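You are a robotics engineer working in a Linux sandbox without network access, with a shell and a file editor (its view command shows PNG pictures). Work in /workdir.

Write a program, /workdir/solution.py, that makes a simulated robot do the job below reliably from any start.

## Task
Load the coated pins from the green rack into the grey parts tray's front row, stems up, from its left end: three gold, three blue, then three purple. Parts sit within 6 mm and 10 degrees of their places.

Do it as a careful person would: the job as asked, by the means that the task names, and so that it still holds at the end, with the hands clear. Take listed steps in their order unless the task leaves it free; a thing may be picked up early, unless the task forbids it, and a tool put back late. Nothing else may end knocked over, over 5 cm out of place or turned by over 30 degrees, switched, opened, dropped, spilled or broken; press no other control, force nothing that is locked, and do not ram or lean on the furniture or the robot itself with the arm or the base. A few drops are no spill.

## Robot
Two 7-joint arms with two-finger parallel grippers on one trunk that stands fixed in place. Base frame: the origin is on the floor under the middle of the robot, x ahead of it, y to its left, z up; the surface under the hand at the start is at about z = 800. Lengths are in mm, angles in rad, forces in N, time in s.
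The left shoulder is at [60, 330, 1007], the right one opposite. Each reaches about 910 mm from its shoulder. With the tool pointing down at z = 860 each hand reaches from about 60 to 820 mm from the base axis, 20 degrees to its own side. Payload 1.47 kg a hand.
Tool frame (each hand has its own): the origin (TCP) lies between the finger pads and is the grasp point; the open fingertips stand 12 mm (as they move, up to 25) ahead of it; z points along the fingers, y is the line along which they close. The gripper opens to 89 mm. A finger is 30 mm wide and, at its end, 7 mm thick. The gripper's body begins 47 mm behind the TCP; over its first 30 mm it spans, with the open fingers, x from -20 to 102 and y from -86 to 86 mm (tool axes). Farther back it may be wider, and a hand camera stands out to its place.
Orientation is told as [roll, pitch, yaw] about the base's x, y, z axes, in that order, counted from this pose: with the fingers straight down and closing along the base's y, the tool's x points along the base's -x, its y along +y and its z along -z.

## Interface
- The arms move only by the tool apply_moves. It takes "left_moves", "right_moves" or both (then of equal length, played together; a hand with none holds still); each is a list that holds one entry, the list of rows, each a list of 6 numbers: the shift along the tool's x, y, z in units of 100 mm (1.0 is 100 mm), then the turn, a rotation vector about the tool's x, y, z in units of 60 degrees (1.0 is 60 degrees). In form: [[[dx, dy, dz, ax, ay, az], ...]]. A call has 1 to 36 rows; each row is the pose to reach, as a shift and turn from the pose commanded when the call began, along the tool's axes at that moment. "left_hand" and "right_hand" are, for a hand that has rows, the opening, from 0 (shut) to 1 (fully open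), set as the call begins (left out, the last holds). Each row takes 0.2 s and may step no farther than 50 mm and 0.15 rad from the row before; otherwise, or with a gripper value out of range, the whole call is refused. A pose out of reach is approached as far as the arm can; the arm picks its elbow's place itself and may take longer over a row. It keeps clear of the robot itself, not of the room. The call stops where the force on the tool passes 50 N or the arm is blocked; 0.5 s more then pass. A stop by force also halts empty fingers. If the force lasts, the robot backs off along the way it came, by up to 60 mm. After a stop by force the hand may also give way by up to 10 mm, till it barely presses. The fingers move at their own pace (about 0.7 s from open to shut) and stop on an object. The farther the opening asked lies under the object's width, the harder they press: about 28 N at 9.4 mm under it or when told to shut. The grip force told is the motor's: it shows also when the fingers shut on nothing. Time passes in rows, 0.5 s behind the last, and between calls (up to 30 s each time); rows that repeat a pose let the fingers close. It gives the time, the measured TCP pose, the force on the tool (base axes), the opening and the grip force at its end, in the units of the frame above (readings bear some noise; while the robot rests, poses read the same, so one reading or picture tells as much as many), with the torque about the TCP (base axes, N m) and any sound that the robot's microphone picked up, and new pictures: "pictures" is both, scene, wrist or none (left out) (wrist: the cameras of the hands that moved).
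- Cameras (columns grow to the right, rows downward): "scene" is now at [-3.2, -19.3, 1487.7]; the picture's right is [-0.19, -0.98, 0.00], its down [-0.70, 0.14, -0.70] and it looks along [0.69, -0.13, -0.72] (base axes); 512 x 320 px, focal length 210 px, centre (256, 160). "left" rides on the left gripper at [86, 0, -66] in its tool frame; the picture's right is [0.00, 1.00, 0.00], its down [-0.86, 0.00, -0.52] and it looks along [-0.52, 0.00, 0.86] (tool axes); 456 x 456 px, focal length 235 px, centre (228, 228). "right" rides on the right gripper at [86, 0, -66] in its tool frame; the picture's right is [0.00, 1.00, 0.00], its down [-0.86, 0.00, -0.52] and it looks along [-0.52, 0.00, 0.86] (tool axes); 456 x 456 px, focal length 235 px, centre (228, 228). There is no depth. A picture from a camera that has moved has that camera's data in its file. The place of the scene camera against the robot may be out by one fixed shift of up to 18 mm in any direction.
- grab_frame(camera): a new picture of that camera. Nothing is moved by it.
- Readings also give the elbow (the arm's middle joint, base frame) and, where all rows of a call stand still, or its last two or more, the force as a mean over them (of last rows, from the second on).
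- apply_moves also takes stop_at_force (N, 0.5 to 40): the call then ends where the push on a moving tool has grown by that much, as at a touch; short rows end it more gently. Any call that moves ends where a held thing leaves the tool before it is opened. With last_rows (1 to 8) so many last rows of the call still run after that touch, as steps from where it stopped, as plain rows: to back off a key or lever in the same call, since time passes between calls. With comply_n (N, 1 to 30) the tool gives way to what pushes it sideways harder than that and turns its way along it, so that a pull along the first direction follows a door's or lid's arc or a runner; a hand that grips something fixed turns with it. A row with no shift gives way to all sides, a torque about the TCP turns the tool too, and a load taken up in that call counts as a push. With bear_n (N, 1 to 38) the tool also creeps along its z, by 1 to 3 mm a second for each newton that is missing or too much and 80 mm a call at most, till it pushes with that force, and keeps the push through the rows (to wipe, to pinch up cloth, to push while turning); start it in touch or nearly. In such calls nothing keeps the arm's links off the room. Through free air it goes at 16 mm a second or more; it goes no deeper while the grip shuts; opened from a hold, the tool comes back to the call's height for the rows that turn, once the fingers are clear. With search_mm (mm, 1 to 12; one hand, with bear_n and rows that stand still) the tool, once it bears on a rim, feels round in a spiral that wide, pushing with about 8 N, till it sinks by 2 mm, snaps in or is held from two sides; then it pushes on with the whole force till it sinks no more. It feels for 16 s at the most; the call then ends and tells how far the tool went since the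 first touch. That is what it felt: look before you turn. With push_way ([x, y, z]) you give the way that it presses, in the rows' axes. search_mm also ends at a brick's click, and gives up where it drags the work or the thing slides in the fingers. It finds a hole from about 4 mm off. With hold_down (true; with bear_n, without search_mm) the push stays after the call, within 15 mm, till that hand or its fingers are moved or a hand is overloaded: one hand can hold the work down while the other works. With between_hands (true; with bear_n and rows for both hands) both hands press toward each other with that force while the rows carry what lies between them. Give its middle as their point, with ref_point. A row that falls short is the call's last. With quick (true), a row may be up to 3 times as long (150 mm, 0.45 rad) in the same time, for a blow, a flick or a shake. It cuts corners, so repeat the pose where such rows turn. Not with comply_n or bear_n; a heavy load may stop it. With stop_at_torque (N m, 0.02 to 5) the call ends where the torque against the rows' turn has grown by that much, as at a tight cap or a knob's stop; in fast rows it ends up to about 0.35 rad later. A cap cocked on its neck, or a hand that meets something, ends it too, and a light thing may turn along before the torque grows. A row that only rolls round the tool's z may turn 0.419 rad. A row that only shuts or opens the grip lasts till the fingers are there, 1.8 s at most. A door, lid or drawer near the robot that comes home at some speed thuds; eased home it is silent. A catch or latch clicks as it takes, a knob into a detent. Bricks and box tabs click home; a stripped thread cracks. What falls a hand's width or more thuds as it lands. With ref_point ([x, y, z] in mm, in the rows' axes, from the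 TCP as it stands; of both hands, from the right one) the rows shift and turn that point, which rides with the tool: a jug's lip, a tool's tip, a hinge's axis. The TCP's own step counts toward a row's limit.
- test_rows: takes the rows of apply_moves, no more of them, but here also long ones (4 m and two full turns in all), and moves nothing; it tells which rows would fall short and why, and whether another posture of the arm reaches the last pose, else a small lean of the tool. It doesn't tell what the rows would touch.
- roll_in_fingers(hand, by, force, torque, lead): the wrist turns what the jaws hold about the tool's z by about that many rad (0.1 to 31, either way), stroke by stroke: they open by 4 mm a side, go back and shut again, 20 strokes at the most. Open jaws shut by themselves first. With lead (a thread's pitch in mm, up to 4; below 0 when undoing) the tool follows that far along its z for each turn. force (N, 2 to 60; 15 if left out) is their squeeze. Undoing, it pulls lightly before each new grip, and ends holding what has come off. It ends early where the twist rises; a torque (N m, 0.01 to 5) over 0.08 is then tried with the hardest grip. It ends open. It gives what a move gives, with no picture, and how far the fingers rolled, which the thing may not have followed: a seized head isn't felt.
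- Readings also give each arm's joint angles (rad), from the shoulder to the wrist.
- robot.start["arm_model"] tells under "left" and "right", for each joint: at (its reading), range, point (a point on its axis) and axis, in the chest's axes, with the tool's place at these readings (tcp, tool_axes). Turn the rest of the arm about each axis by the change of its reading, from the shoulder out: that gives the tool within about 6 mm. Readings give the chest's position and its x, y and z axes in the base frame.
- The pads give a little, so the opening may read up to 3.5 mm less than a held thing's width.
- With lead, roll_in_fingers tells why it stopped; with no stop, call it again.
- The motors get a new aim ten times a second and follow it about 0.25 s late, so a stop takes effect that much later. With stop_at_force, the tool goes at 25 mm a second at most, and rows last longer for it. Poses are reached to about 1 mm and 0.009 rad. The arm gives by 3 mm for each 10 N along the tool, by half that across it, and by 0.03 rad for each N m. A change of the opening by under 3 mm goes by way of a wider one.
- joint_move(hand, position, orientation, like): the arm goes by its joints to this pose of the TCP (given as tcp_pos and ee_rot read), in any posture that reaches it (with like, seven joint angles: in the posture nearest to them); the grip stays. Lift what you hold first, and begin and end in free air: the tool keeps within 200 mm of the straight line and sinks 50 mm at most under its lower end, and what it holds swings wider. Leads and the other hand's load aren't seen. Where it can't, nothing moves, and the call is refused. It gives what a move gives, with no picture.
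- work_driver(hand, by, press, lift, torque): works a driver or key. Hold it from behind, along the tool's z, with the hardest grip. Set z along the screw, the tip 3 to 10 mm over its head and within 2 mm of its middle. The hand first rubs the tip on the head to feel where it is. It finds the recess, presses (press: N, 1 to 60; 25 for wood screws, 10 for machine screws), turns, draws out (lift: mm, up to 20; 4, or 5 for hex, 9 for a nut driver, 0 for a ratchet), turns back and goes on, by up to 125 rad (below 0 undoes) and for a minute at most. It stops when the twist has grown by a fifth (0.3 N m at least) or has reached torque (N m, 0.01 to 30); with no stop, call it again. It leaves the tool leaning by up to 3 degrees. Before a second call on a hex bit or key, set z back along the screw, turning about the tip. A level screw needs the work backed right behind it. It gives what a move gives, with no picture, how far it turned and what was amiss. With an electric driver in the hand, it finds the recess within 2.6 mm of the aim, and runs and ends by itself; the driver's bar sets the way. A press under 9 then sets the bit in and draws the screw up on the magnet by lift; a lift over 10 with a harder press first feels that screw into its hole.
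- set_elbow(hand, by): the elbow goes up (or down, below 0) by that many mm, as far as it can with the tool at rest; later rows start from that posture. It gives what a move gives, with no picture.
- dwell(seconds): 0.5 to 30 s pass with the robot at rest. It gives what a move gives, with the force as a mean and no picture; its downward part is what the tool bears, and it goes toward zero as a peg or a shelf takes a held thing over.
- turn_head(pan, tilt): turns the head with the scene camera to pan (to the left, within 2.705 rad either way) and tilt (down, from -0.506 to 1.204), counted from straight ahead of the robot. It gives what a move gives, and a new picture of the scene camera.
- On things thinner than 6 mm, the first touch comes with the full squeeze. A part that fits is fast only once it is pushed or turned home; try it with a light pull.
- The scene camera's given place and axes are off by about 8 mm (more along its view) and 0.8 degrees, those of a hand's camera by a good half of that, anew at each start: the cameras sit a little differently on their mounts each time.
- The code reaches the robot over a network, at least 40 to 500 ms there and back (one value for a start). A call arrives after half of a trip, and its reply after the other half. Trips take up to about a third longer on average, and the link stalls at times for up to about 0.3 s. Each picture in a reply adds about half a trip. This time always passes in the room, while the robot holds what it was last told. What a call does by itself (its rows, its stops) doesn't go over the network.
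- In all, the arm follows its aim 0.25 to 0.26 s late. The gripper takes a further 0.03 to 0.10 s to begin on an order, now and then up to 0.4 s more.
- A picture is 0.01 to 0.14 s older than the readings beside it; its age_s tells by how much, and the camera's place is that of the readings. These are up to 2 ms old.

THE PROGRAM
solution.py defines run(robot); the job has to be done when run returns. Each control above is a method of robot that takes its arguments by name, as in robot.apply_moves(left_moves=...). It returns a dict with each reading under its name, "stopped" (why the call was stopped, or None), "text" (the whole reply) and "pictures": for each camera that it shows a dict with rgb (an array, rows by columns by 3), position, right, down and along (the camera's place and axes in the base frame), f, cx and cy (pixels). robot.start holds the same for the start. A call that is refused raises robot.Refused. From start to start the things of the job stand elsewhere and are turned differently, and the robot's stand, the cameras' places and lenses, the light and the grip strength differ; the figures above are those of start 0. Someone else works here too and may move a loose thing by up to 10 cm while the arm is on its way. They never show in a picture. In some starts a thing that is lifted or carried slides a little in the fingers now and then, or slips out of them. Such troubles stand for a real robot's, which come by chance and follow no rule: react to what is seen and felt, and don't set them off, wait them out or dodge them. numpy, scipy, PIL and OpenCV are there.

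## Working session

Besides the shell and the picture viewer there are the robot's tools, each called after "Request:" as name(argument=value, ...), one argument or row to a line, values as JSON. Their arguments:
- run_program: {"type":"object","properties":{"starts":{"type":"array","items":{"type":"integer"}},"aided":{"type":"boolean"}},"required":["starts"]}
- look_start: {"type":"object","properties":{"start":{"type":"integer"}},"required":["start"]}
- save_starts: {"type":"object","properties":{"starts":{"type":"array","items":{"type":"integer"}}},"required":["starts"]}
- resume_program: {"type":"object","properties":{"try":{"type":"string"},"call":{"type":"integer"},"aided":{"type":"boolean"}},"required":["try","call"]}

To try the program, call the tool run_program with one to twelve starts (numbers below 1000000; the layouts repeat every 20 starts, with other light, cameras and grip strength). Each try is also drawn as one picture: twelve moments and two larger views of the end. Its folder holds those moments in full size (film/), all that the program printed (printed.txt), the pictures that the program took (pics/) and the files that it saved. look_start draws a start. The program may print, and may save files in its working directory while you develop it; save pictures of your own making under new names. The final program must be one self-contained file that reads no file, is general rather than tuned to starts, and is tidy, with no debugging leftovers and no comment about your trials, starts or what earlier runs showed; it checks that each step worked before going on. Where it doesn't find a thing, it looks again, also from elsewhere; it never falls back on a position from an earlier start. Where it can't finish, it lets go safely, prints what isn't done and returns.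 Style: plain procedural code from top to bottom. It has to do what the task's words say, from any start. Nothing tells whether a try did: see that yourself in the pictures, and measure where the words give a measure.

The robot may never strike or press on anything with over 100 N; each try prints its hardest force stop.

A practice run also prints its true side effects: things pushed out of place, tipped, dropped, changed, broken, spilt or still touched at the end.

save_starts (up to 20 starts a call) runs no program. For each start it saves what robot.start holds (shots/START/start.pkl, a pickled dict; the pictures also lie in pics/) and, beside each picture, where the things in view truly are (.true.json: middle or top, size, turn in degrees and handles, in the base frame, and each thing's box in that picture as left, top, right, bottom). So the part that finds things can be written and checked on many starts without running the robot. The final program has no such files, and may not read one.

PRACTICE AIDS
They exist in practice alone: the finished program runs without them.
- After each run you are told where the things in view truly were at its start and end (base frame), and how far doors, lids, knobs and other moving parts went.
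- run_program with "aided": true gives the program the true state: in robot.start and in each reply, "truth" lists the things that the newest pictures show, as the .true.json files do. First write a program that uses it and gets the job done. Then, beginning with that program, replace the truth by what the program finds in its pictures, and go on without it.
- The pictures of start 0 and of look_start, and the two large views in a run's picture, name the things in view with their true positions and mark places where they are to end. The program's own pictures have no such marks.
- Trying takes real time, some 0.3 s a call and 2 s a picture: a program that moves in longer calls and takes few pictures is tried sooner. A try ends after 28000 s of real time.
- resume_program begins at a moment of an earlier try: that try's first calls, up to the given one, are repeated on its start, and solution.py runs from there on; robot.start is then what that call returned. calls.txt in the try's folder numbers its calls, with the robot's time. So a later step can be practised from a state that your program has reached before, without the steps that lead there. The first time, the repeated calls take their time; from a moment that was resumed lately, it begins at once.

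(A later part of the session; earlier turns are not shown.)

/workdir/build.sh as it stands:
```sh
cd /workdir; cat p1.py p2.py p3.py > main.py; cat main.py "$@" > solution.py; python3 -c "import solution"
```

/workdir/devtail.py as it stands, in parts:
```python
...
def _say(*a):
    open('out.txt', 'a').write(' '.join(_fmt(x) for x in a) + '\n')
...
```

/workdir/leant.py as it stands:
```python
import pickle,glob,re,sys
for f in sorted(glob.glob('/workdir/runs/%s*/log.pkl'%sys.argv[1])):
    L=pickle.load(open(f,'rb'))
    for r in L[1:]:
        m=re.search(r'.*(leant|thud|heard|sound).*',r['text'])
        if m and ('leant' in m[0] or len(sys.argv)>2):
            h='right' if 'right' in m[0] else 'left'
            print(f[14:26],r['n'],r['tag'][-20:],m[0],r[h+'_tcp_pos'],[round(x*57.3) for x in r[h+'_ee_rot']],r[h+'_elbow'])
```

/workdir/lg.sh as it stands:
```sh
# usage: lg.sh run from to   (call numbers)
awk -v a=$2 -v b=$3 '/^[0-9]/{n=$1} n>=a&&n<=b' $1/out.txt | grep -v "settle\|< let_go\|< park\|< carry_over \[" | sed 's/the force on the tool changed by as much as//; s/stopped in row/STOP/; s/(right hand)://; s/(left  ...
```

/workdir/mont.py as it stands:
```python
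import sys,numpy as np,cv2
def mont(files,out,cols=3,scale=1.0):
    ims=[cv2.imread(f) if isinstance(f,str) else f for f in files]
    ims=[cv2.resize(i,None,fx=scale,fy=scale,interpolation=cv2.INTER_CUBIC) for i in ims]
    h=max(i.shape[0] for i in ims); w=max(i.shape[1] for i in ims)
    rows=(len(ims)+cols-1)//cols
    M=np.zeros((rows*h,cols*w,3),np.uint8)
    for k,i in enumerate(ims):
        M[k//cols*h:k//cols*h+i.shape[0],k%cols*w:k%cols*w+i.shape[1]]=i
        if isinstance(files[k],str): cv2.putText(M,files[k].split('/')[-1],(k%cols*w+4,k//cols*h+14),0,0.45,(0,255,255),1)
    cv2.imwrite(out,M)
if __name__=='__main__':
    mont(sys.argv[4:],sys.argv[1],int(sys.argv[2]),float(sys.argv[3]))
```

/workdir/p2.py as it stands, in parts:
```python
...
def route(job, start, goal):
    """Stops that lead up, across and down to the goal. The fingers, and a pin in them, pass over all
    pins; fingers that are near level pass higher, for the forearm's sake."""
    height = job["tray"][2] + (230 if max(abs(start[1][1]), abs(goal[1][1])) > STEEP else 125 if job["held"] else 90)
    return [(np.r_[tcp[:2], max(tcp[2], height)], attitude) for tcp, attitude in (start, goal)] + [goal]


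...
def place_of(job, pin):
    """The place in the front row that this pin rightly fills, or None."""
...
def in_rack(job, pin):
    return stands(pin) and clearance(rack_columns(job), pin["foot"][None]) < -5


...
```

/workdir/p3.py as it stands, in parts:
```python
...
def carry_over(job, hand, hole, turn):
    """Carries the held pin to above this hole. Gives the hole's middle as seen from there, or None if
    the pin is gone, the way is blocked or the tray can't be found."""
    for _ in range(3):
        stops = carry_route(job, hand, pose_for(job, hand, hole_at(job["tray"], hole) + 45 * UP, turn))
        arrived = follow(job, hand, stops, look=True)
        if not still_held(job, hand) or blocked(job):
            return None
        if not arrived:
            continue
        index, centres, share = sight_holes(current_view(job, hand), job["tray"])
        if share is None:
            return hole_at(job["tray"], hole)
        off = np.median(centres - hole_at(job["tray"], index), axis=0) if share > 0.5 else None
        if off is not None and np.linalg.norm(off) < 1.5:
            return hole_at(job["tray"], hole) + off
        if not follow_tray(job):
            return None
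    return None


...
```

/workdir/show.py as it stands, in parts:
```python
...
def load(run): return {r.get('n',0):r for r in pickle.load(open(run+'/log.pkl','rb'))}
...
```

Request:
run_program(
  starts=[48,49,50,51,68,69,70,71,88,89,90,91],
  aided=true,
)

```text
start 48: the program ran to its end; ended at 364 s after 126 calls; force stops 0; side effects: none; picture: runs/026_start48/film.png
truly, at the start (base frame, mm): coated pin middle [612.0, 21.0, 840.0], turned -90.0 degrees; coated pin middle [544.0, 21.0, 840.0], turned -90.0 degrees; coated pin middle [680.0, 21.0, 840.0], turned -90.0 degrees; coated pin middle [578.0, 21.0, 840.0], turned -90.0 degrees; coated pin middle [646.0, 21.0, 840.0], turned -90.0 degrees; coated pin middle [544.0, -13.0, 840.0], turned -90.0 degrees; coated pin middle [578.0, -13.0, 840.0], turned -90.0 degrees; coated pin middle [646.0, -13.0, 840.0], turned -90.0 degrees; coated pin middle [612.0, -13.0, 840.0], turned -90.0 degrees; parts tray middle [660.0, -256.0, 820.0], turned -89.0 degrees; pin rack middle [615.0, 120.0, 812.0], turned -90.0 degrees; steel pin middle [723.0, -220.0, 855.0], turned 115.0 degrees; steel pin middle [723.0, -240.0, 855.0], turned 152.0 degrees; steel pin middle [723.0, -199.0, 855.0], turned 78.0 degrees; steel pin middle [724.0, -260.0, 855.0], turned -171.0 degrees; steel pin middle [722.0, -179.0, 855.0], turned 41.0 degrees
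truly, at the end (base frame, mm): coated pin middle [530.0, -163.0, 855.0], turned 15.0 degrees; coated pin middle [530.0, -142.0, 855.0], turned 0.0 degrees; coated pin middle [531.0, -183.0, 855.0], turned 1.0 degrees; coated pin middle [532.0, -223.0, 855.0], turned -1.0 degrees; coated pin middle [532.0, -244.0, 855.0], turned 0.0 degrees; coated pin middle [531.0, -203.0, 855.0], turned 0.0 degrees; coated pin middle [532.0, -264.0, 855.0], turned -9.0 degrees; coated pin middle [533.0, -304.0, 855.0], turned 15.0 degrees; coated pin middle [533.0, -285.0, 855.0], turned -14.0 degrees
All nine pins are seen in their places.

start 49: the program ran to its end; ended at 341 s after 125 calls; force stops 0; side effects: none; picture: runs/026_start49/film.png
truly, at the start (base frame, mm): coated pin middle [612.0, 171.0, 840.0], turned -90.0 degrees; coated pin middle [544.0, 171.0, 840.0], turned -90.0 degrees; coated pin middle [680.0, 171.0, 840.0], turned -90.0 degrees; coated pin middle [578.0, 171.0, 840.0], turned -90.0 degrees; coated pin middle [646.0, 171.0, 840.0], turned -90.0 degrees; coated pin middle [544.0, 137.0, 840.0], turned -90.0 degrees; coated pin middle [578.0, 137.0, 840.0], turned -90.0 degrees; coated pin middle [646.0, 137.0, 840.0], turned -90.0 degrees; coated pin middle [612.0, 137.0, 840.0], turned -90.0 degrees; parts tray middle [660.0, -106.0, 820.0], turned -89.0 degrees; steel pin middle [723.0, -69.0, 855.0], turned 115.0 degrees; steel pin middle [723.0, -49.0, 855.0], turned 78.0 degrees; steel pin middle [723.0, -90.0, 855.0], turned 152.0 degrees; steel pin middle [722.0, -29.0, 855.0], turned 41.0 degrees; steel pin middle [724.0, -110.0, 855.0], turned -171.0 degrees; steel pin middle [722.0, -9.0, 855.0], turned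 4.0 degrees
truly, at the end (base frame, mm): coated pin middle [530.0, -12.0, 855.0], turned 180.0 degrees; coated pin middle [530.0, 9.0, 855.0], turned 172.0 degrees; coated pin middle [531.0, -32.0, 855.0], turned -180.0 degrees; coated pin middle [532.0, -73.0, 855.0], turned -180.0 degrees; coated pin middle [533.0, -92.0, 855.0], turned -179.0 degrees; coated pin middle [531.0, -53.0, 855.0], turned -166.0 degrees; coated pin middle [532.0, -113.0, 855.0], turned -180.0 degrees; coated pin middle [533.0, -154.0, 855.0], turned -180.0 degrees; coated pin middle [533.0, -134.0, 855.0], turned 180.0 degrees; pin rack middle [615.0, 270.0, 812.0], turned -90.0 degrees
All nine pins are seen in their places.

start 50: the program ran to its end; ended at 1058 s after 370 calls; force stops 0; side effects: none; picture: runs/026_start50/film.png
truly, at the start (base frame, mm): coated pin middle [662.0, 71.0, 840.0], turned -90.0 degrees; coated pin middle [594.0, 71.0, 840.0], turned -90.0 degrees; coated pin middle [730.0, 71.0, 840.0], turned -90.0 degrees; coated pin middle [628.0, 71.0, 840.0], turned -90.0 degrees; coated pin middle [696.0, 71.0, 840.0], turned -90.0 degrees; coated pin middle [594.0, 37.0, 840.0], turned -90.0 degrees; coated pin middle [628.0, 37.0, 840.0], turned -90.0 degrees; coated pin middle [696.0, 37.0, 840.0], turned -90.0 degrees; coated pin middle [662.0, 37.0, 840.0], turned -90.0 degrees
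truly, at the end (base frame, mm): coated pin middle [580.0, -113.0, 855.0], turned 0.0 degrees; coated pin middle [580.0, -92.0, 855.0], turned 0.0 degrees; coated pin middle [581.0, -132.0, 855.0], turned -118.0 degrees; coated pin middle [582.0, -173.0, 855.0], turned -168.0 degrees; coated pin middle [583.0, -193.0, 855.0], turned 180.0 degrees; coated pin middle [581.0, -152.0, 855.0], turned 180.0 degrees; coated pin middle [582.0, -213.0, 855.0], turned 180.0 degrees; coated pin middle [583.0, -254.0, 855.0], turned -174.0 degrees; coated pin middle [583.0, -233.0, 855.0], turned -180.0 degrees
All nine pins are seen in their places.

start 51: the program ran to its end; ended at 360 s after 127 calls; force stops 0; side effects: none; picture: runs/026_start51/film.png
truly, at the start (base frame, mm): coated pin middle [662.0, 171.0, 840.0], turned -90.0 degrees; coated pin middle [594.0, 171.0, 840.0], turned -90.0 degrees; coated pin middle [730.0, 171.0, 840.0], turned -90.0 degrees; coated pin middle [628.0, 171.0, 840.0], turned -90.0 degrees; coated pin middle [696.0, 171.0, 840.0], turned -90.0 degrees; coated pin middle [594.0, 137.0, 840.0], turned -90.0 degrees; coated pin middle [628.0, 137.0, 840.0], turned -90.0 degrees; coated pin middle [696.0, 137.0, 840.0], turned -90.0 degrees; coated pin middle [662.0, 137.0, 840.0], turned -90.0 degrees; pin rack middle [665.0, 270.0, 812.0], turned -90.0 degrees; infeed rack middle [662.0, 154.0, 812.0], turned -90.0 degrees; parts tray middle [710.0, -106.0, 820.0], turned -89.0 degrees
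truly, at the end (base frame, mm): coated pin middle [580.0, -11.0, 855.0], turned -180.0 degrees; coated pin middle [581.0, 8.0, 855.0], turned -180.0 degrees; coated pin middle [581.0, -32.0, 855.0], turned -180.0 degrees; coated pin middle [583.0, -73.0, 855.0], turned -180.0 degrees; coated pin middle [582.0, -93.0, 855.0], turned 179.0 degrees; coated pin middle [581.0, -52.0, 855.0], turned -179.0 degrees; coated pin middle [582.0, -113.0, 855.0], turned -180.0 degrees; coated pin middle [583.0, -154.0, 855.0], turned 180.0 degrees; coated pin middle [583.0, -133.0, 855.0], turned -180.0 degrees
All nine pins are seen in their places.

start 68: the program ran to its end; ended at 369 s after 126 calls; force stops 0; side effects: none; picture: runs/026_start68/film.png
truly, at the start (base frame, mm): coated pin middle [612.0, 21.0, 840.0], turned -90.0 degrees; coated pin middle [544.0, 21.0, 840.0], turned -90.0 degrees; coated pin middle [680.0, 21.0, 840.0], turned -90.0 degrees; coated pin middle [578.0, 21.0, 840.0], turned -90.0 degrees; coated pin middle [646.0, 21.0, 840.0], turned -90.0 degrees; coated pin middle [544.0, -13.0, 840.0], turned -90.0 degrees; coated pin middle [578.0, -13.0, 840.0], turned -90.0 degrees; coated pin middle [646.0, -13.0, 840.0], turned -90.0 degrees; coated pin middle [612.0, -13.0, 840.0], turned -90.0 degrees; pin rack middle [615.0, 120.0, 812.0], turned -90.0 degrees; infeed rack middle [612.0, 4.0, 812.0], turned -90.0 degrees; parts tray middle [660.0, -256.0, 820.0], turned -89.0 degrees; steel pin middle [723.0, -220.0, 855.0], turned 115.0 degrees; steel pin middle [723.0, -240.0, 855.0], turned 152.0 degrees; steel pin middle [723.0, -199.0, 855.0], turned 78.0 degrees; steel pin middle [724.0, -260.0, 855.0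], turned -171.0 degrees
truly, at the end (base frame, mm): coated pin middle [531.0, -163.0, 855.0], turned 1.0 degrees; coated pin middle [530.0, -142.0, 855.0], turned 31.0 degrees; coated pin middle [532.0, -183.0, 855.0], turned 0.0 degrees; coated pin middle [531.0, -223.0, 855.0], turned 0.0 degrees; coated pin middle [532.0, -244.0, 855.0], turned 0.0 degrees; coated pin middle [531.0, -203.0, 855.0], turned 0.0 degrees; coated pin middle [533.0, -263.0, 855.0], turned 0.0 degrees; coated pin middle [533.0, -305.0, 855.0], turned 0.0 degrees; coated pin middle [533.0, -284.0, 855.0], turned -1.0 degrees
All nine pins are seen in their places.

start 69: the program ran to its end; ended at 351 s after 125 calls; force stops 0; side effects: none; picture: runs/026_start69/film.png
truly, at the start (base frame, mm): coated pin middle [612.0, 171.0, 840.0], turned -90.0 degrees; coated pin middle [544.0, 171.0, 840.0], turned -90.0 degrees; coated pin middle [680.0, 171.0, 840.0], turned -90.0 degrees; coated pin middle [578.0, 171.0, 840.0], turned -90.0 degrees; coated pin middle [646.0, 171.0, 840.0], turned -90.0 degrees; coated pin middle [544.0, 137.0, 840.0], turned -90.0 degrees; coated pin middle [578.0, 137.0, 840.0], turned -90.0 degrees; coated pin middle [646.0, 137.0, 840.0], turned -90.0 degrees; coated pin middle [612.0, 137.0, 840.0], turned -90.0 degrees; parts tray middle [660.0, -106.0, 820.0], turned -89.0 degrees; pin rack middle [615.0, 270.0, 812.0], turned -90.0 degrees; infeed rack middle [612.0, 154.0, 812.0], turned -90.0 degrees
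truly, at the end (base frame, mm): coated pin middle [531.0, -11.0, 855.0], turned 179.0 degrees; coated pin middle [530.0, 9.0, 855.0], turned -180.0 degrees; coated pin middle [531.0, -32.0, 855.0], turned -180.0 degrees; coated pin middle [531.0, -73.0, 855.0], turned -180.0 degrees; coated pin middle [532.0, -92.0, 855.0], turned 180.0 degrees; coated pin middle [531.0, -52.0, 855.0], turned -164.0 degrees; coated pin middle [532.0, -114.0, 855.0], turned 180.0 degrees; coated pin middle [533.0, -153.0, 855.0], turned 180.0 degrees; coated pin middle [533.0, -133.0, 855.0], turned 169.0 degrees; pin rack middle [615.0, 270.0, 812.0], turned -90.0 degrees
All nine pins are seen in their places.

start 70: the program ran to its end; ended at 422 s after 138 calls; force stops 0; side effects: none; picture: runs/026_start70/film.png
truly, at the start (base frame, mm): coated pin middle [662.0, 71.0, 840.0], turned -90.0 degrees; coated pin middle [594.0, 71.0, 840.0], turned -90.0 degrees; coated pin middle [730.0, 71.0, 840.0], turned -90.0 degrees; coated pin middle [628.0, 71.0, 840.0], turned -90.0 degrees; coated pin middle [696.0, 71.0, 840.0], turned -90.0 degrees; coated pin middle [594.0, 37.0, 840.0], turned -90.0 degrees; coated pin middle [628.0, 37.0, 840.0], turned -90.0 degrees; coated pin middle [696.0, 37.0, 840.0], turned -90.0 degrees; coated pin middle [662.0, 37.0, 840.0], turned -90.0 degrees
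truly, at the end (base frame, mm): coated pin middle [580.0, -112.0, 855.0], turned 0.0 degrees; coated pin middle [580.0, -92.0, 855.0], turned 0.0 degrees; coated pin middle [581.0, -132.0, 855.0], turned 0.0 degrees; coated pin middle [582.0, -173.0, 855.0], turned 13.0 degrees; coated pin middle [582.0, -194.0, 855.0], turned 10.0 degrees; coated pin middle [583.0, -152.0, 855.0], turned 3.0 degrees; coated pin middle [582.0, -214.0, 855.0], turned 0.0 degrees; coated pin middle [584.0, -255.0, 855.0], turned 1.0 degrees; coated pin middle [583.0, -234.0, 855.0], turned 0.0 degrees
All nine pins are seen in their places.

start 71: the program ran to its end; ended at 349 s after 125 calls; force stops 0; side effects: none; picture: runs/026_start71/film.png
truly, at the start (base frame, mm): coated pin middle [662.0, 171.0, 840.0], turned -90.0 degrees; coated pin middle [594.0, 171.0, 840.0], turned -90.0 degrees; coated pin middle [730.0, 171.0, 840.0], turned -90.0 degrees; coated pin middle [628.0, 171.0, 840.0], turned -90.0 degrees; coated pin middle [696.0, 171.0, 840.0], turned -90.0 degrees; coated pin middle [594.0, 137.0, 840.0], turned -90.0 degrees; coated pin middle [628.0, 137.0, 840.0], turned -90.0 degrees; coated pin middle [696.0, 137.0, 840.0], turned -90.0 degrees; coated pin middle [662.0, 137.0, 840.0], turned -90.0 degrees; pin rack middle [665.0, 270.0, 812.0], turned -90.0 degrees; infeed rack middle [662.0, 154.0, 812.0], turned -90.0 degrees; parts tray middle [710.0, -106.0, 820.0], turned -89.0 degrees; steel pin middle [773.0, -70.0, 855.0], turned 115.0 degrees; steel pin middle [773.0, -90.0, 855.0], turned 152.0 degrees; steel pin middle [773.0, -49.0, 855.0], turned 78.0 degrees; steel pin middle [774.0, -110.0, 855.0], turned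 -171.0 degrees
truly, at the end (base frame, mm): coated pin middle [581.0, -12.0, 855.0], turned -180.0 degrees; coated pin middle [580.0, 9.0, 855.0], turned -180.0 degrees; coated pin middle [581.0, -32.0, 855.0], turned -180.0 degrees; coated pin middle [582.0, -72.0, 855.0], turned -180.0 degrees; coated pin middle [582.0, -93.0, 855.0], turned -180.0 degrees; coated pin middle [581.0, -52.0, 855.0], turned -180.0 degrees; coated pin middle [582.0, -114.0, 855.0], turned -180.0 degrees; coated pin middle [584.0, -154.0, 855.0], turned -180.0 degrees; coated pin middle [583.0, -133.0, 855.0], turned -180.0 degrees
All nine pins are seen in their places.

start 88: the program ran to its end; ended at 385 s after 139 calls; force stops 0; side effects: none; picture: runs/026_start88/film.png
truly, at the start (base frame, mm): coated pin middle [612.0, 21.0, 840.0], turned -90.0 degrees; coated pin middle [544.0, 21.0, 840.0], turned -90.0 degrees; coated pin middle [680.0, 21.0, 840.0], turned -90.0 degrees; coated pin middle [578.0, 21.0, 840.0], turned -90.0 degrees; coated pin middle [646.0, 21.0, 840.0], turned -90.0 degrees; coated pin middle [544.0, -13.0, 840.0], turned -90.0 degrees; coated pin middle [578.0, -13.0, 840.0], turned -90.0 degrees; coated pin middle [646.0, -13.0, 840.0], turned -90.0 degrees; coated pin middle [612.0, -13.0, 840.0], turned -90.0 degrees; parts tray middle [660.0, -256.0, 820.0], turned -89.0 degrees; pin rack middle [615.0, 120.0, 812.0], turned -90.0 degrees; steel pin middle [723.0, -240.0, 855.0], turned 152.0 degrees; steel pin middle [723.0, -220.0, 855.0], turned 115.0 degrees; steel pin middle [724.0, -260.0, 855.0], turned -171.0 degrees; steel pin middle [723.0, -199.0, 855.0], turned 78.0 degrees; steel pin middle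 [724.0, -281.0, 855.0], turned -134.0 degrees
truly, at the end (base frame, mm): coated pin middle [530.0, -163.0, 855.0], turned 0.0 degrees; coated pin middle [531.0, -142.0, 855.0], turned 34.0 degrees; coated pin middle [531.0, -183.0, 855.0], turned -33.0 degrees; coated pin middle [531.0, -223.0, 855.0], turned -1.0 degrees; coated pin middle [532.0, -243.0, 855.0], turned 0.0 degrees; coated pin middle [531.0, -203.0, 855.0], turned -1.0 degrees; coated pin middle [532.0, -264.0, 855.0], turned -1.0 degrees; coated pin middle [533.0, -305.0, 855.0], turned 0.0 degrees; coated pin middle [534.0, -284.0, 855.0], turned -1.0 degrees
All nine pins are seen in their places.

start 89: the program ran to its end; ended at 387 s after 130 calls; force stops 0; side effects: none; picture: runs/026_start89/film.png
truly, at the start (base frame, mm): coated pin middle [612.0, 171.0, 840.0], turned -90.0 degrees; coated pin middle [544.0, 171.0, 840.0], turned -90.0 degrees; coated pin middle [680.0, 171.0, 840.0], turned -90.0 degrees; coated pin middle [578.0, 171.0, 840.0], turned -90.0 degrees; coated pin middle [646.0, 171.0, 840.0], turned -90.0 degrees; coated pin middle [544.0, 137.0, 840.0], turned -90.0 degrees; coated pin middle [578.0, 137.0, 840.0], turned -90.0 degrees; coated pin middle [646.0, 137.0, 840.0], turned -90.0 degrees; coated pin middle [612.0, 137.0, 840.0], turned -90.0 degrees; parts tray middle [660.0, -106.0, 820.0], turned -89.0 degrees; steel pin middle [723.0, -70.0, 855.0], turned 115.0 degrees; steel pin middle [723.0, -90.0, 855.0], turned 152.0 degrees; steel pin middle [723.0, -49.0, 855.0], turned 78.0 degrees; steel pin middle [724.0, -110.0, 855.0], turned -171.0 degrees; steel pin middle [722.0, -29.0, 855.0], turned 41.0 degrees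; steel pin middle [724.0, -131.0, 855.0], turned -134.0 degrees
truly, at the end (base frame, mm): coated pin middle [530.0, -11.0, 855.0], turned 180.0 degrees; coated pin middle [530.0, 9.0, 855.0], turned 165.0 degrees; coated pin middle [531.0, -32.0, 855.0], turned 180.0 degrees; coated pin middle [532.0, -73.0, 855.0], turned -180.0 degrees; coated pin middle [532.0, -93.0, 855.0], turned 180.0 degrees; coated pin middle [531.0, -52.0, 855.0], turned 180.0 degrees; coated pin middle [532.0, -113.0, 855.0], turned -180.0 degrees; coated pin middle [534.0, -153.0, 855.0], turned 180.0 degrees; coated pin middle [533.0, -134.0, 855.0], turned -180.0 degrees; pin rack middle [615.0, 270.0, 812.0], turned -90.0 degrees
All nine pins are seen in their places.

start 90: the program ran to its end; ended at 356 s after 126 calls; force stops 0; side effects: none; picture: runs/026_start90/film.png
truly, at the start (base frame, mm): coated pin middle [662.0, 71.0, 840.0], turned -90.0 degrees; coated pin middle [594.0, 71.0, 840.0], turned -90.0 degrees; coated pin middle [730.0, 71.0, 840.0], turned -90.0 degrees; coated pin middle [628.0, 71.0, 840.0], turned -90.0 degrees; coated pin middle [696.0, 71.0, 840.0], turned -90.0 degrees; coated pin middle [594.0, 37.0, 840.0], turned -90.0 degrees; coated pin middle [628.0, 37.0, 840.0], turned -90.0 degrees; coated pin middle [696.0, 37.0, 840.0], turned -90.0 degrees; coated pin middle [662.0, 37.0, 840.0], turned -90.0 degrees; pin rack middle [665.0, 170.0, 812.0], turned -90.0 degrees; infeed rack middle [662.0, 54.0, 812.0], turned -90.0 degrees; parts tray middle [710.0, -206.0, 820.0], turned -89.0 degrees
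truly, at the end (base frame, mm): coated pin middle [581.0, -113.0, 855.0], turned 0.0 degrees; coated pin middle [581.0, -92.0, 855.0], turned 0.0 degrees; coated pin middle [581.0, -133.0, 855.0], turned 0.0 degrees; coated pin middle [582.0, -172.0, 855.0], turned 0.0 degrees; coated pin middle [582.0, -194.0, 855.0], turned 0.0 degrees; coated pin middle [581.0, -152.0, 855.0], turned 0.0 degrees; coated pin middle [582.0, -214.0, 855.0], turned 0.0 degrees; coated pin middle [583.0, -254.0, 855.0], turned 1.0 degrees; coated pin middle [583.0, -234.0, 855.0], turned 0.0 degrees
All nine pins are seen in their places.

start 91: the program ran to its end; ended at 359 s after 125 calls; force stops 0; side effects: none; picture: runs/026_start91/film.png
truly, at the start (base frame, mm): coated pin middle [662.0, 171.0, 840.0], turned -90.0 degrees; coated pin middle [594.0, 171.0, 840.0], turned -90.0 degrees; coated pin middle [730.0, 171.0, 840.0], turned -90.0 degrees; coated pin middle [628.0, 171.0, 840.0], turned -90.0 degrees; coated pin middle [696.0, 171.0, 840.0], turned -90.0 degrees; coated pin middle [594.0, 137.0, 840.0], turned -90.0 degrees; coated pin middle [628.0, 137.0, 840.0], turned -90.0 degrees; coated pin middle [696.0, 137.0, 840.0], turned -90.0 degrees; coated pin middle [662.0, 137.0, 840.0], turned -90.0 degrees; pin rack middle [665.0, 270.0, 812.0], turned -90.0 degrees; parts tray middle [710.0, -106.0, 820.0], turned -89.0 degrees; infeed rack middle [662.0, 154.0, 812.0], turned -90.0 degrees; steel pin middle [773.0, -70.0, 855.0], turned 115.0 degrees; steel pin middle [773.0, -90.0, 855.0], turned 152.0 degrees; steel pin middle [773.0, -49.0, 855.0], turned 78.0 degrees
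truly, at the end (base frame, mm): coated pin middle [580.0, -11.0, 855.0], turned -172.0 degrees; coated pin middle [580.0, 9.0, 855.0], turned -179.0 degrees; coated pin middle [581.0, -32.0, 855.0], turned -167.0 degrees; coated pin middle [582.0, -72.0, 855.0], turned 180.0 degrees; coated pin middle [582.0, -93.0, 855.0], turned 180.0 degrees; coated pin middle [582.0, -53.0, 855.0], turned -172.0 degrees; coated pin middle [583.0, -113.0, 855.0], turned -180.0 degrees; coated pin middle [583.0, -153.0, 855.0], turned -168.0 degrees; coated pin middle [583.0, -133.0, 855.0], turned 180.0 degrees
All nine pins are seen in their places.
```

```bash
cd /workdir; python3 sm.py 026; python3 leant.py 026
```

```text
026_start48 126 
026_start49 125 
026_start50 370 plan(16.26,r,(0 2)) 
   43 SLIP [684.0, -8.9, 965.1] g[733.2,153.5,805.3][-2.2,100.0,-0.0]0.83 g[733.5,153.6,805.7][-1.9,100.0,-0.0]0.85 plan(25.48,l,None) 
   104 SLIP [396.1, -36.2, 877.1] lay106 putX106 g[315.5,-58.6,805.7][-93.3,-36.0,-0.0]0.89 plan(46.62,l,(0 4)) 
   123 SLIP [510.1, -139.7, 1069.6] g[512.6,-256.2,805.7][-42.4,90.6,0.0]0.93 drag176 g[478.1,-185.8,805.7][-41.8,90.9,0.0]0.93 lay206 putX206 g[390.7,-38.7,805.7][100.0,0.0,-0.0]0.84 plan(40.26,l,(0 4)) takeX220 g[483.7,-35.8,805.7][100.0,0.0,-0.0]0.84 lay246 putX246 g[389.7,-34.6,805.7][100.0,-0.0,-0.0]0.85 plan(40.26,l,(0 4)) E putX267 nostray W plan(14.55,l,(0 6)) plan(17.0,l,(0 7)) plan(17.6,l,(0 8))
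026_start51 127 
026_start68 126 
026_start69 125 
026_start70 138 plan(15.73,r,(0 2)) W STEM73 W plan(13.68,r,(0 5))
026_start71 125 
026_start88 139 takeX42 nostray
026_start89 130 W
026_start90 126 plan(16.59,r,(0 2)) plan(13.97,r,(0 5))
026_start91 125 
```

```bash
cd /workdir; sh lg.sh runs/026_start50 36 44 250; sh lg.sh runs/026_start50 96 124 250 | grep -v "survey\|locate"; sh lg.sh runs/026_start50 213 221 330;  sh lg.sh runs/026_start50 253 268 250| grep -v "survey\|locate"; echo; sh lg.sh runs/026_start88 37 43 250
```

```text
36 put/let_go r t 114.2 [579.9,-121.2,917.1] F [0.3,-1.2,0.7] op 19.5 0.0  
37 put r t 118.2 [458.6,-112.1,932.0] F [-0.9,-0.2,-0.4] op 19.5 0.1  
  < put (True 0.89)
  < next_plan {cost=16.26 hand=right attitude=(180 30) foot=[-14.9,0.0,52.3] axis=[0.5,0.0,-0.9] width=12.0 opening=20.0 tcp=[716.4,70.7,860.1] out=[0.0,0.0,0.0] goal={cost=0.0 hole=(0 2) tcp=[581.6,-145.6,875.0] attitude=(90 30.0)}}
39 take r t 123.8 [717.1,70.2,913.2] F [0.4,-0.1,0.0] op 19.5 0.1  
40 take r t 127.4 [716.2,69.9,859.5] F [-0.3,-0.8,1.0] op 19.5 0.1  
41 take r t 128.7 [716.2,70.0,859.6] F [-0.1,0.3,0.5] op 12.0 28.1  
42 take r t 130.8 [716.8,69.7,880.1] F [-0.5,0.4,-0.6] op 12.0 28.0  
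  < take (True {colour=gold width=12.0 foot=[-14.3,-0.0,51.8] axis=[0.5,0.0,-0.9]})
43 seat/carry_over r t 132.9 [684.0,-8.9,965.1] F [0.7,-1.2,1.4] op 0.0 22.8 STOP 7  the held thing left the tool; the commanded  (heard)
  < carry_over None
  < seat False
  < put (False 0.89)
44 locate_tray r t 135.5 [548.9,-158.3,987.2] F [0.3,0.3,-0.1] op 20.0 0.1  
  < locate_tray (True [580.4,-92.1,839.3] 1.08)
96 test left hand would fall short: row 6,7,8 (row 6: the arm is stretched; short by 32.0 mm and 0.0 rad; another posture of the arm reaches the last pose)
97 test left hand would fall short: row 6,7,8 (row 6: the arm is stretched; short by 34.0 mm and 0.0 rad; another posture of the arm reaches the last pose)
98 test left hand would fall short: row 6,7,8 (row 6: the arm is stretched; short by 34.0 mm and 0.0 rad; another posture of the arm reaches the last pose)
  < next_plan {cost=25.48 hand=left attitude=(271.08 -25) foot=[-24.3,0.0,36.5] axis=[0.9,-0.0,-0.4] width=12.0 opening=20.0 tcp=[733.4,158.5,828.5] out=[0.0,0.0,0.0] goal={cost=0.0 hole=None tcp=[394.0,-34.7,829.5] attitude=(180 -25.0)}}
100 take l t 260.6 [734.4,157.3,886.0] F [-0.4,-0.2,0.0] op 19.6 0.1  
101 take l t 264.6 [733.8,159.3,829.0] F [-0.2,-0.6,1.9] op 19.6 0.1  
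102 take l t 266.1 [733.6,159.2,828.9] F [0.1,-0.2,3.6] op 11.8 27.7  
103 take l t 268.1 [733.5,158.4,851.3] F [0.0,-0.6,1.3] op 11.8 28.1  
  < take (True {colour=gold width=12.0 foot=[-25.2,-0.0,36.9] axis=[0.9,-0.0,-0.4]})
104 put/lay_down l t 273.6 [396.1,-36.2,877.1] F [0.4,-1.0,-0.2] op 0.0 22.5 STOP 22  the held thing left the tool; the commanded  (heard)
105 lay_down/let_go l t 274.9 [396.1,-36.2,877.1] F [0.3,-0.1,0.3] op 20.2 0.0  
106 lay_down/let_go l t 276.8 [395.8,-37.0,928.8] F [-0.5,-0.7,0.1] op 20.2 0.0  
  < lay_down [396.1,-36.2,877.1]
  < put (False 0.85)
  < search None
  < next_plan {cost=46.62 hand=left attitude=(21.11 -25) foot=[-24.3,0.0,36.5] axis=[0.9,-0.0,-0.4] width=12.0 opening=20.0 tcp=[310.9,-60.4,828.5] out=[0.0,0.0,0.0] goal={cost=20.0 hole=(0 4) tcp=[559.5,-172.8,865.6] attitude=(180 65.0)}}
119 take l t 324.5 [311.6,-59.7,883.7] F [0.4,0.0,-0.5] op 20.2 0.0  
120 take l t 328.4 [310.9,-60.7,829.1] F [-1.0,-0.5,2.5] op 19.7 0.0  
121 take l t 329.9 [310.9,-60.4,829.0] F [0.6,-1.0,2.8] op 11.9 27.6  
122 take l t 332.0 [310.6,-59.9,850.8] F [-0.7,0.5,-0.9] op 11.9 28.2  
  < take (True {colour=gold width=12.0 foot=[-24.6,0.0,37.2] axis=[0.9,0.0,-0.4]})
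123 seat/carry_over l t 338.2 [510.1,-139.7,1069.6] F [-0.1,-0.6,-0.9] op 0.2 22.7 STOP 28  the held thing left the tool; the commanded  (heard)
  < carry_over None
  < seat False
  < put (False 0.86)
213 search/survey l t 526.4 [255.4,35.4,933.0] F [-0.4,0.4,-0.1] op 19.5 0.0  
214 search/survey l t 528.9 [255.1,-105.0,933.9] F [-0.6,0.3,0.2] op 19.5 0.1  
  < survey g[580.9,-91.5,855.2]0.93 g[581.3,-111.9,855.2]0.93 b[696.0,70.9,840.1]0.97 b[627.9,70.9,840.5]0.97 b[594.0,37.2,839.7]0.93 p[662.0,36.8,840.0]0.84 p[628.0,36.9,840.0]0.81 p[696.0,36.9,840.0]0.86 g[390.7,-38.7,805.7][100.0,0.0,-0.0]0.84
  < search None
  < next_plan {cost=40.26 hand=left attitude=(180.02 -25) foot=[-24.3,0.0,36.5] axis=[0.9,0.0,-0.4] width=12.0 opening=20.0 tcp=[395.6,-38.7,828.5] out=[0.0,0.0,0.0] goal={cost=20.0 hole=(0 4) tcp=[559.6,-172.8,865.6] attitude=(180 65.0)}}
216 take l t 538.9 [394.5,-37.8,882.2] F [-0.8,0.5,-0.1] op 19.5 0.1  
217 take l t 543.3 [394.5,-39.4,829.2] F [-0.5,-0.1,0.5] op 19.5 0.0 STOP 14    
218 take l t 544.8 [394.5,-39.5,829.2] F [-0.6,0.2,0.5] op 0.0 22.7  
219 take/let_go l t 546.1 [394.5,-39.5,829.2] F [0.0,-0.2,-0.1] op 20.0 0.0  
220 take/let_go l t 548.0 [394.2,-39.3,879.7] F [0.2,-0.4,0.1] op 20.0 0.0  
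  < take (False None)
221 locate_tray l t 551.1 [550.3,-160.7,989.7] F [0.0,0.1,0.9] op 20.0 0.1  
  < locate_tray (True [580.7,-91.7,839.7] 1.03)
  < search None
  < next_plan {cost=40.26 hand=left attitude=(179.99 -25) foot=[-24.3,0.0,36.5] axis=[0.9,-0.0,-0.4] width=12.0 opening=20.0 tcp=[394.6,-34.6,828.5] out=[0.0,0.0,0.0] goal={cost=20.0 hole=(0 4) tcp=[559.6,-172.9,865.6] attitude=(180 65.0)}}
256 take l t 672.4 [394.9,-34.8,881.9] F [-0.1,0.5,-0.1] op 19.7 0.0  
257 take l t 676.5 [393.5,-35.2,829.1] F [-1.1,0.2,2.2] op 19.7 0.6  
258 take l t 678.0 [394.2,-35.0,829.1] F [-0.3,0.6,3.5] op 11.5 28.1  
259 take l t 680.1 [393.9,-34.7,851.1] F [-0.7,-0.8,-1.2] op 11.5 27.4  
  < take (True {colour=gold width=12.0 foot=[-24.1,-0.0,36.5] axis=[0.9,-0.0,-0.4]})
260 seat/carry_over l t 685.2 [558.5,-173.5,1069.1] F [-1.1,0.4,-0.4] op 11.5 28.0  
261 ELBOW {hand=left by=31.5} (111.2 167.8 1248.5) (558.7 -173.2 1068.8) None
262 seat/carry_over l t 688.1 [557.7,-175.1,922.5] F [1.3,0.2,-0.3] op 11.5 28.3  
263 put/seat l t 691.2 [560.4,-172.3,881.5] F [0.2,-0.7,-0.1] op 11.5 27.8  
264 put/seat l t 695.1 [559.6,-172.5,864.0] F [-2.5,1.0,8.0] op 11.5 27.6  
265 put/seat l t 696.2 [559.7,-172.4,864.1] F [0.9,-1.5,2.9] op 11.5 27.7  
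  < seat True
266 put/let_go l t 697.5 [559.9,-170.8,864.2] F [-0.1,0.4,3.9] op 19.8 0.2  
267 put/let_go l t 699.4 [558.7,-169.7,911.5] F [-0.3,-1.1,0.5] op 19.8 0.1  
  < put (False 0.85)

37 put r t 113.7 [407.8,-162.7,931.7] F [0.0,0.3,-0.1] op 19.7 0.2  
  < put (True 0.9)
  < next_plan {cost=8.64 hand=right attitude=(180 8) foot=[-1.0,0.0,46.2] axis=[0.1,0.0,-1.0] width=12.0 opening=20.0 tcp=[674.5,21.1,853.4] out=[0.0,0.0,0.0] goal={cost=1.35 hole=(0 2) tcp=[531.4,-187.9,867.9] attitude=(90 8.0)}}
39 take r t 117.8 [675.2,21.4,904.1] F [-0.4,-0.5,-1.2] op 19.7 0.1  
40 take r t 121.2 [673.2,19.9,857.9] F [-0.6,0.7,1.1] op 19.7 0.0  
41 take/let_go r t 122.2 [673.1,19.9,857.8] F [0.1,0.0,0.2] op 19.7 0.0  
42 take/let_go r t 123.9 [672.7,19.0,906.5] F [-0.2,0.5,0.3] op 19.7 0.1  
  < take (False None)
43 locate_tray r t 126.9 [501.6,-212.7,991.4] F [0.0,0.0,-0.3] op 19.7 0.0  
  < locate_tray (True [530.5,-141.9,839.0] 1.23)
```

```bash
cd /workdir; cat show.py; python3 - <<'E'
import pickle,numpy as np,cv2
L=pickle.load(open('/workdir/runs/026_start50/log.pkl','rb'))
ims=[r['pictures']['left']['rgb'] for r in L[1:] if r['n'] in (216,256)]
cv2.imwrite('m.png',cv2.resize(np.hstack(ims)[:,:,::-1],None,fx=1.3,fy=1.3))
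for r in L[1:]:
    if r['n'] in (212,213,214,216,256): print(r['n'],[(t['centre'],t.get('tilt')) for t in r.get('truth',[]) if t['name']=='coated pin' and t.get('tilt')])
    if r['n'] in (217,218): print([l for l in r['text'].split('\n') if 'left' in l and 'joint' not in l or 'heard' in l])
E
```

```text
import pickle,sys,numpy as np,cv2
from mont import mont
def load(run): return {r.get('n',0):r for r in pickle.load(open(run+'/log.pkl','rb'))}
if __name__=='__main__':
    L=load(sys.argv[1]); ims=[]
    crop=int(sys.argv[2])
    for n in map(int,sys.argv[3:]):
        r=L[n]; im=list(r['pictures'].values())[0]['rgb'][...,::-1]
        a=(456-crop)//2
        im=cv2.resize(im[a:a+crop,a:a+crop],(600,600),interpolation=cv2.INTER_CUBIC)
        cv2.putText(im,str(n),(5,20),0,0.7,(0,255,255),2); ims.append(im)
    mont(ims,'m.png',3,1)
212 [([389.0, -39.0, 806.0], 90)]
213 [([389.0, -39.0, 806.0], 90)]
214 [([389.0, -39.0, 806.0], 90)]
216 [([389.0, -39.0, 806.0], 90)]
['left_tcp_pos: [394.5, -39.4, 829.2]', 'left_ee_rot: [-0.005, -0.435, -3.14]', 'left_wrist_force: [-0.5, -0.1, 0.5]', 'left_moment: [-0.01, 0.0, -0.02]', 'left_opening: 19.5', 'left_gripper_force: 0.0', 'left_elbow: [196.4, 198.3, 1235.1]', "stopped in row 14 (left hand): the force on the tool changed by as much as was asked; the commanded pose now lies on the row's line, as far along as the tool got"]
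['left_tcp_pos: [394.5, -39.5, 829.2]', 'left_ee_rot: [-0.005, -0.435, -3.14]', 'left_wrist_force: [-0.6, 0.2, 0.5]', 'left_mean force: [0.01, 0.04, 0.28]', 'left_moment: [0.02, 0.02, -0.01]', 'left_opening: 0.0', 'left_gripper_force: 22.7', 'left_elbow: [196.4, 198.3, 1235.1]']
256 [([388.0, -35.0, 806.0], 90)]
```

View /workdir/m.png

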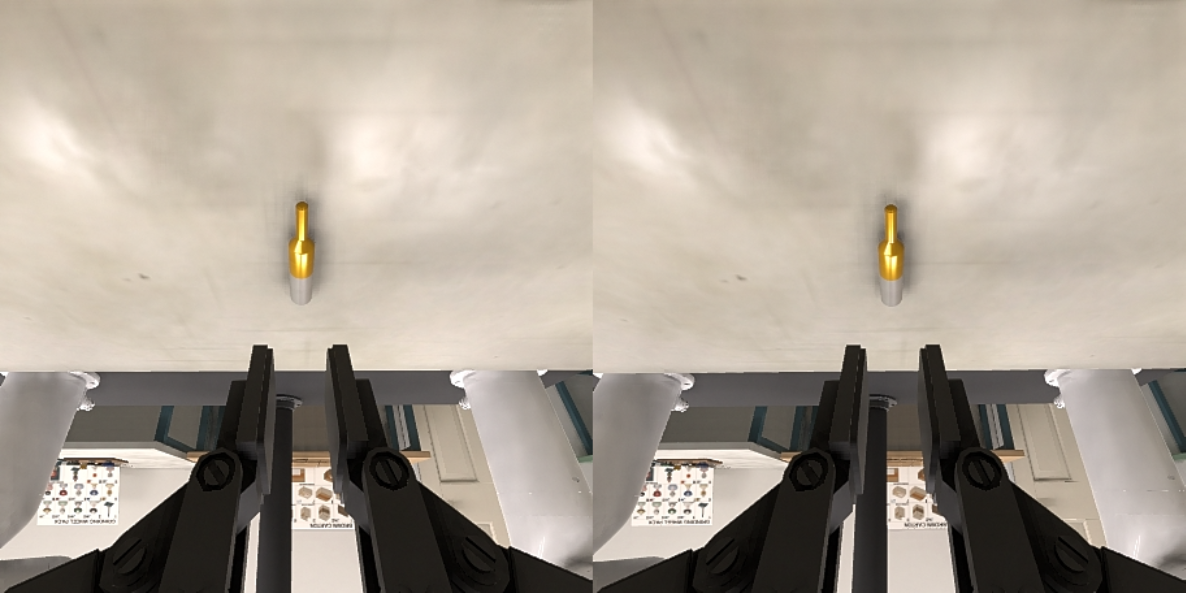

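```bash
cd /workdir; sed -i 's/(230 if max(abs(start/(170 if max(abs(start/' p2.py; sed -i 's/hole_at(job\["tray"\], hole) + 45 \* UP, turn/hole_at(job["tray"], hole) + 52 * UP, turn/' p3.py; cat > movetail.py <<'E'

_next2 = next_plan
_cnt = [0, None]
def next_plan(job):
    if _cnt[1] is None: _cnt[1] = np.random.default_rng(int(job['robot'].start['pictures']['scene']['rgb'].sum()))
    _cnt[0] += 1
    a = _cnt[1].uniform(0, 2 * np.pi); d = _cnt[1].choice([12, 20, 34, 50, 80]) * np.array([-abs(np.cos(a)), np.sin(a), 0])
    if _cnt[0] in (2, 8):
        d[1] = abs(d[1])
        _say('DROP belief rack', d)
        for p in job['pins']:
            if in_rack(job, p):
                p['foot'] = p['foot'] + d
                p['views'] = [dict(v, place=v['place'] + d) for v in p['views']]
        job['racks'] = [(r[0] + d[0], r[1] + d[1]) + tuple(r[2:]) for r in job['racks']]
    if _cnt[0] in (5, 10):
        d[1] = -abs(d[1])
        _say('DROP belief tray', d)
        for p in job['pins']:
            if place_of(job, p) is not None: p['foot'] = p['foot'] + d
        job['tray'] = job['tray'] + np.r_[d, 0]
    return _next2(job)
E
sh build.sh devtail.py movetail.py
```

```text
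(no output)
```

Request:
run_program(
  starts=[0,1,2,3],
  aided=true,
)

```text
start 0: the program ran to its end; ended at 451 s after 152 calls; force stops 0; side effects: none; picture: runs/027_start0/film.png
truly, at the start (base frame, mm): coated pin middle [612.0, 21.0, 840.0], turned -90.0 degrees; coated pin middle [544.0, 21.0, 840.0], turned -90.0 degrees; coated pin middle [680.0, 21.0, 840.0], turned -90.0 degrees; coated pin middle [578.0, 21.0, 840.0], turned -90.0 degrees; coated pin middle [646.0, 21.0, 840.0], turned -90.0 degrees; coated pin middle [544.0, -13.0, 840.0], turned -90.0 degrees; coated pin middle [578.0, -13.0, 840.0], turned -90.0 degrees; coated pin middle [646.0, -13.0, 840.0], turned -90.0 degrees; coated pin middle [612.0, -13.0, 840.0], turned -90.0 degrees; parts tray middle [660.0, -256.0, 820.0], turned -89.0 degrees; pin rack middle [615.0, 120.0, 812.0], turned -90.0 degrees; steel pin middle [724.0, -260.0, 855.0], turned -171.0 degrees; steel pin middle [724.0, -281.0, 855.0], turned -134.0 degrees; steel pin middle [723.0, -240.0, 855.0], turned 152.0 degrees; steel pin middle [723.0, -220.0, 855.0], turned 115.0 degrees; steel pin middle [723.0, -199.0, 855.0], turned 78.0 degrees
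truly, at the end (base frame, mm): coated pin middle [530.0, -163.0, 855.0], turned 31.0 degrees; coated pin middle [530.0, -142.0, 855.0], turned 0.0 degrees; coated pin middle [531.0, -183.0, 855.0], turned 0.0 degrees; coated pin middle [532.0, -223.0, 855.0], turned 1.0 degrees; coated pin middle [532.0, -243.0, 855.0], turned 0.0 degrees; coated pin middle [532.0, -203.0, 855.0], turned 0.0 degrees; coated pin middle [533.0, -264.0, 855.0], turned 0.0 degrees; coated pin middle [533.0, -304.0, 855.0], turned 0.0 degrees; coated pin middle [533.0, -283.0, 855.0], turned 1.0 degrees
All nine pins are seen in their places.

start 1: the program ran to its end; ended at 470 s after 149 calls; force stops 0; side effects: none; picture: runs/027_start1/film.png
truly, at the start (base frame, mm): coated pin middle [612.0, 171.0, 840.0], turned -90.0 degrees; coated pin middle [544.0, 171.0, 840.0], turned -90.0 degrees; coated pin middle [680.0, 171.0, 840.0], turned -90.0 degrees; coated pin middle [578.0, 171.0, 840.0], turned -90.0 degrees; coated pin middle [646.0, 171.0, 840.0], turned -90.0 degrees; coated pin middle [544.0, 137.0, 840.0], turned -90.0 degrees; coated pin middle [578.0, 137.0, 840.0], turned -90.0 degrees; coated pin middle [646.0, 137.0, 840.0], turned -90.0 degrees; coated pin middle [612.0, 137.0, 840.0], turned -90.0 degrees; parts tray middle [660.0, -106.0, 820.0], turned -89.0 degrees; pin rack middle [615.0, 270.0, 812.0], turned -90.0 degrees; steel pin middle [724.0, -110.0, 855.0], turned -171.0 degrees; steel pin middle [723.0, -90.0, 855.0], turned 152.0 degrees; steel pin middle [724.0, -131.0, 855.0], turned -134.0 degrees; steel pin middle [723.0, -70.0, 855.0], turned 115.0 degrees; steel pin middle [723.0, -49.0, 855.0], turned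 78.0 degrees
truly, at the end (base frame, mm): coated pin middle [530.0, -11.0, 855.0], turned -180.0 degrees; coated pin middle [530.0, 9.0, 855.0], turned 180.0 degrees; coated pin middle [531.0, -32.0, 855.0], turned -180.0 degrees; coated pin middle [532.0, -72.0, 855.0], turned 180.0 degrees; coated pin middle [532.0, -93.0, 855.0], turned 180.0 degrees; coated pin middle [531.0, -52.0, 855.0], turned -180.0 degrees; coated pin middle [533.0, -113.0, 855.0], turned -180.0 degrees; coated pin middle [534.0, -153.0, 855.0], turned 180.0 degrees; coated pin middle [533.0, -133.0, 855.0], turned -179.0 degrees; pin rack middle [615.0, 270.0, 812.0], turned -90.0 degrees
All nine pins are seen in their places.

start 2: the program ran to its end; ended at 465 s after 150 calls; force stops 0; side effects: none; picture: runs/027_start2/film.png
truly, at the start (base frame, mm): coated pin middle [662.0, 71.0, 840.0], turned -90.0 degrees; coated pin middle [594.0, 71.0, 840.0], turned -90.0 degrees; coated pin middle [730.0, 71.0, 840.0], turned -90.0 degrees; coated pin middle [628.0, 71.0, 840.0], turned -90.0 degrees; coated pin middle [696.0, 71.0, 840.0], turned -90.0 degrees; coated pin middle [594.0, 37.0, 840.0], turned -90.0 degrees; coated pin middle [628.0, 37.0, 840.0], turned -90.0 degrees; coated pin middle [696.0, 37.0, 840.0], turned -90.0 degrees; coated pin middle [662.0, 37.0, 840.0], turned -90.0 degrees; parts tray middle [710.0, -206.0, 820.0], turned -89.0 degrees; steel pin middle [773.0, -170.0, 855.0], turned 115.0 degrees; steel pin middle [773.0, -149.0, 855.0], turned 78.0 degrees; steel pin middle [773.0, -190.0, 855.0], turned 152.0 degrees; steel pin middle [772.0, -129.0, 855.0], turned 41.0 degrees; steel pin middle [774.0, -210.0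, 855.0], turned -171.0 degrees; pin rack middle [665.0, 170.0, 812.0], turned -90.0 degrees
truly, at the end (base frame, mm): coated pin middle [580.0, -113.0, 855.0], turned 0.0 degrees; coated pin middle [580.0, -92.0, 855.0], turned 0.0 degrees; coated pin middle [581.0, -132.0, 855.0], turned 0.0 degrees; coated pin middle [581.0, -173.0, 855.0], turned -1.0 degrees; coated pin middle [582.0, -193.0, 855.0], turned 0.0 degrees; coated pin middle [581.0, -153.0, 855.0], turned 0.0 degrees; coated pin middle [582.0, -213.0, 855.0], turned 12.0 degrees; coated pin middle [583.0, -255.0, 855.0], turned 0.0 degrees; coated pin middle [583.0, -234.0, 855.0], turned 0.0 degrees
All nine pins are seen in their places.

start 3: the program ran to its end; ended at 577 s after 181 calls; force stops 0; side effects: none; picture: runs/027_start3/film.png
truly, at the start (base frame, mm): coated pin middle [662.0, 171.0, 840.0], turned -90.0 degrees; coated pin middle [594.0, 171.0, 840.0], turned -90.0 degrees; coated pin middle [730.0, 171.0, 840.0], turned -90.0 degrees; coated pin middle [628.0, 171.0, 840.0], turned -90.0 degrees; coated pin middle [696.0, 171.0, 840.0], turned -90.0 degrees; coated pin middle [594.0, 137.0, 840.0], turned -90.0 degrees; coated pin middle [628.0, 137.0, 840.0], turned -90.0 degrees; coated pin middle [696.0, 137.0, 840.0], turned -90.0 degrees; coated pin middle [662.0, 137.0, 840.0], turned -90.0 degrees; parts tray middle [710.0, -106.0, 820.0], turned -89.0 degrees
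truly, at the end (base frame, mm): coated pin middle [580.0, -11.0, 855.0], turned 90.0 degrees; coated pin middle [580.0, 8.0, 855.0], turned -158.0 degrees; coated pin middle [581.0, -32.0, 855.0], turned -180.0 degrees; coated pin middle [582.0, -73.0, 855.0], turned -180.0 degrees; coated pin middle [582.0, -92.0, 855.0], turned 180.0 degrees; coated pin middle [581.0, -53.0, 855.0], turned 180.0 degrees; coated pin middle [583.0, -113.0, 855.0], turned 180.0 degrees; coated pin middle [583.0, -153.0, 855.0], turned 180.0 degrees; coated pin middle [583.0, -134.0, 855.0], turned -179.0 degrees
All nine pins are seen in their places.
```

```bash
cd /workdir; python3 sm.py 027; python3 leant.py 027
```

```text
027_start0 152 
   25 DROP belief rack [-7.8,9.1,0.0] takeX27 nostray 
   59 DROP belief tray [-9.0,-8.0,0.0] 
   97 DROP belief rack [-20.0,1.0,0.0] takeX99 nostray 
   119 DROP belief tray [-5.4,-79.8,0.0] E
027_start1 149 
   24 DROP belief rack [-3.7,11.4,0.0] takeX26 nostray 
   58 DROP belief tray [-66.7,-44.1,0.0] 
   96 DROP belief rack [-24.7,23.4,0.0] takeX98 nostray 
   118 DROP belief tray [-3.7,-79.9,0.0]
027_start2 150 
   25 DROP belief rack [-28.3,18.8,0.0] takeX27 nostray plan(15.78,r,(0 2)) 
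   59 DROP belief tray [-3.6,-19.7,0.0] plan(13.45,r,(0 5)) 
   97 DROP belief rack [-7.1,79.7,0.0] takeX99 nostray 
   119 DROP belief tray [-12.2,-31.7,0.0]
027_start3 181 
   24 DROP belief rack [-12.0,1.0,0.0] w w w putX55 nostray 
   90 DROP belief tray [-4.6,-19.5,0.0] 
   128 DROP belief rack [-11.0,16.7,0.0] takeX130 nostray 
   150 DROP belief tray [-32.8,-8.9,0.0]
```

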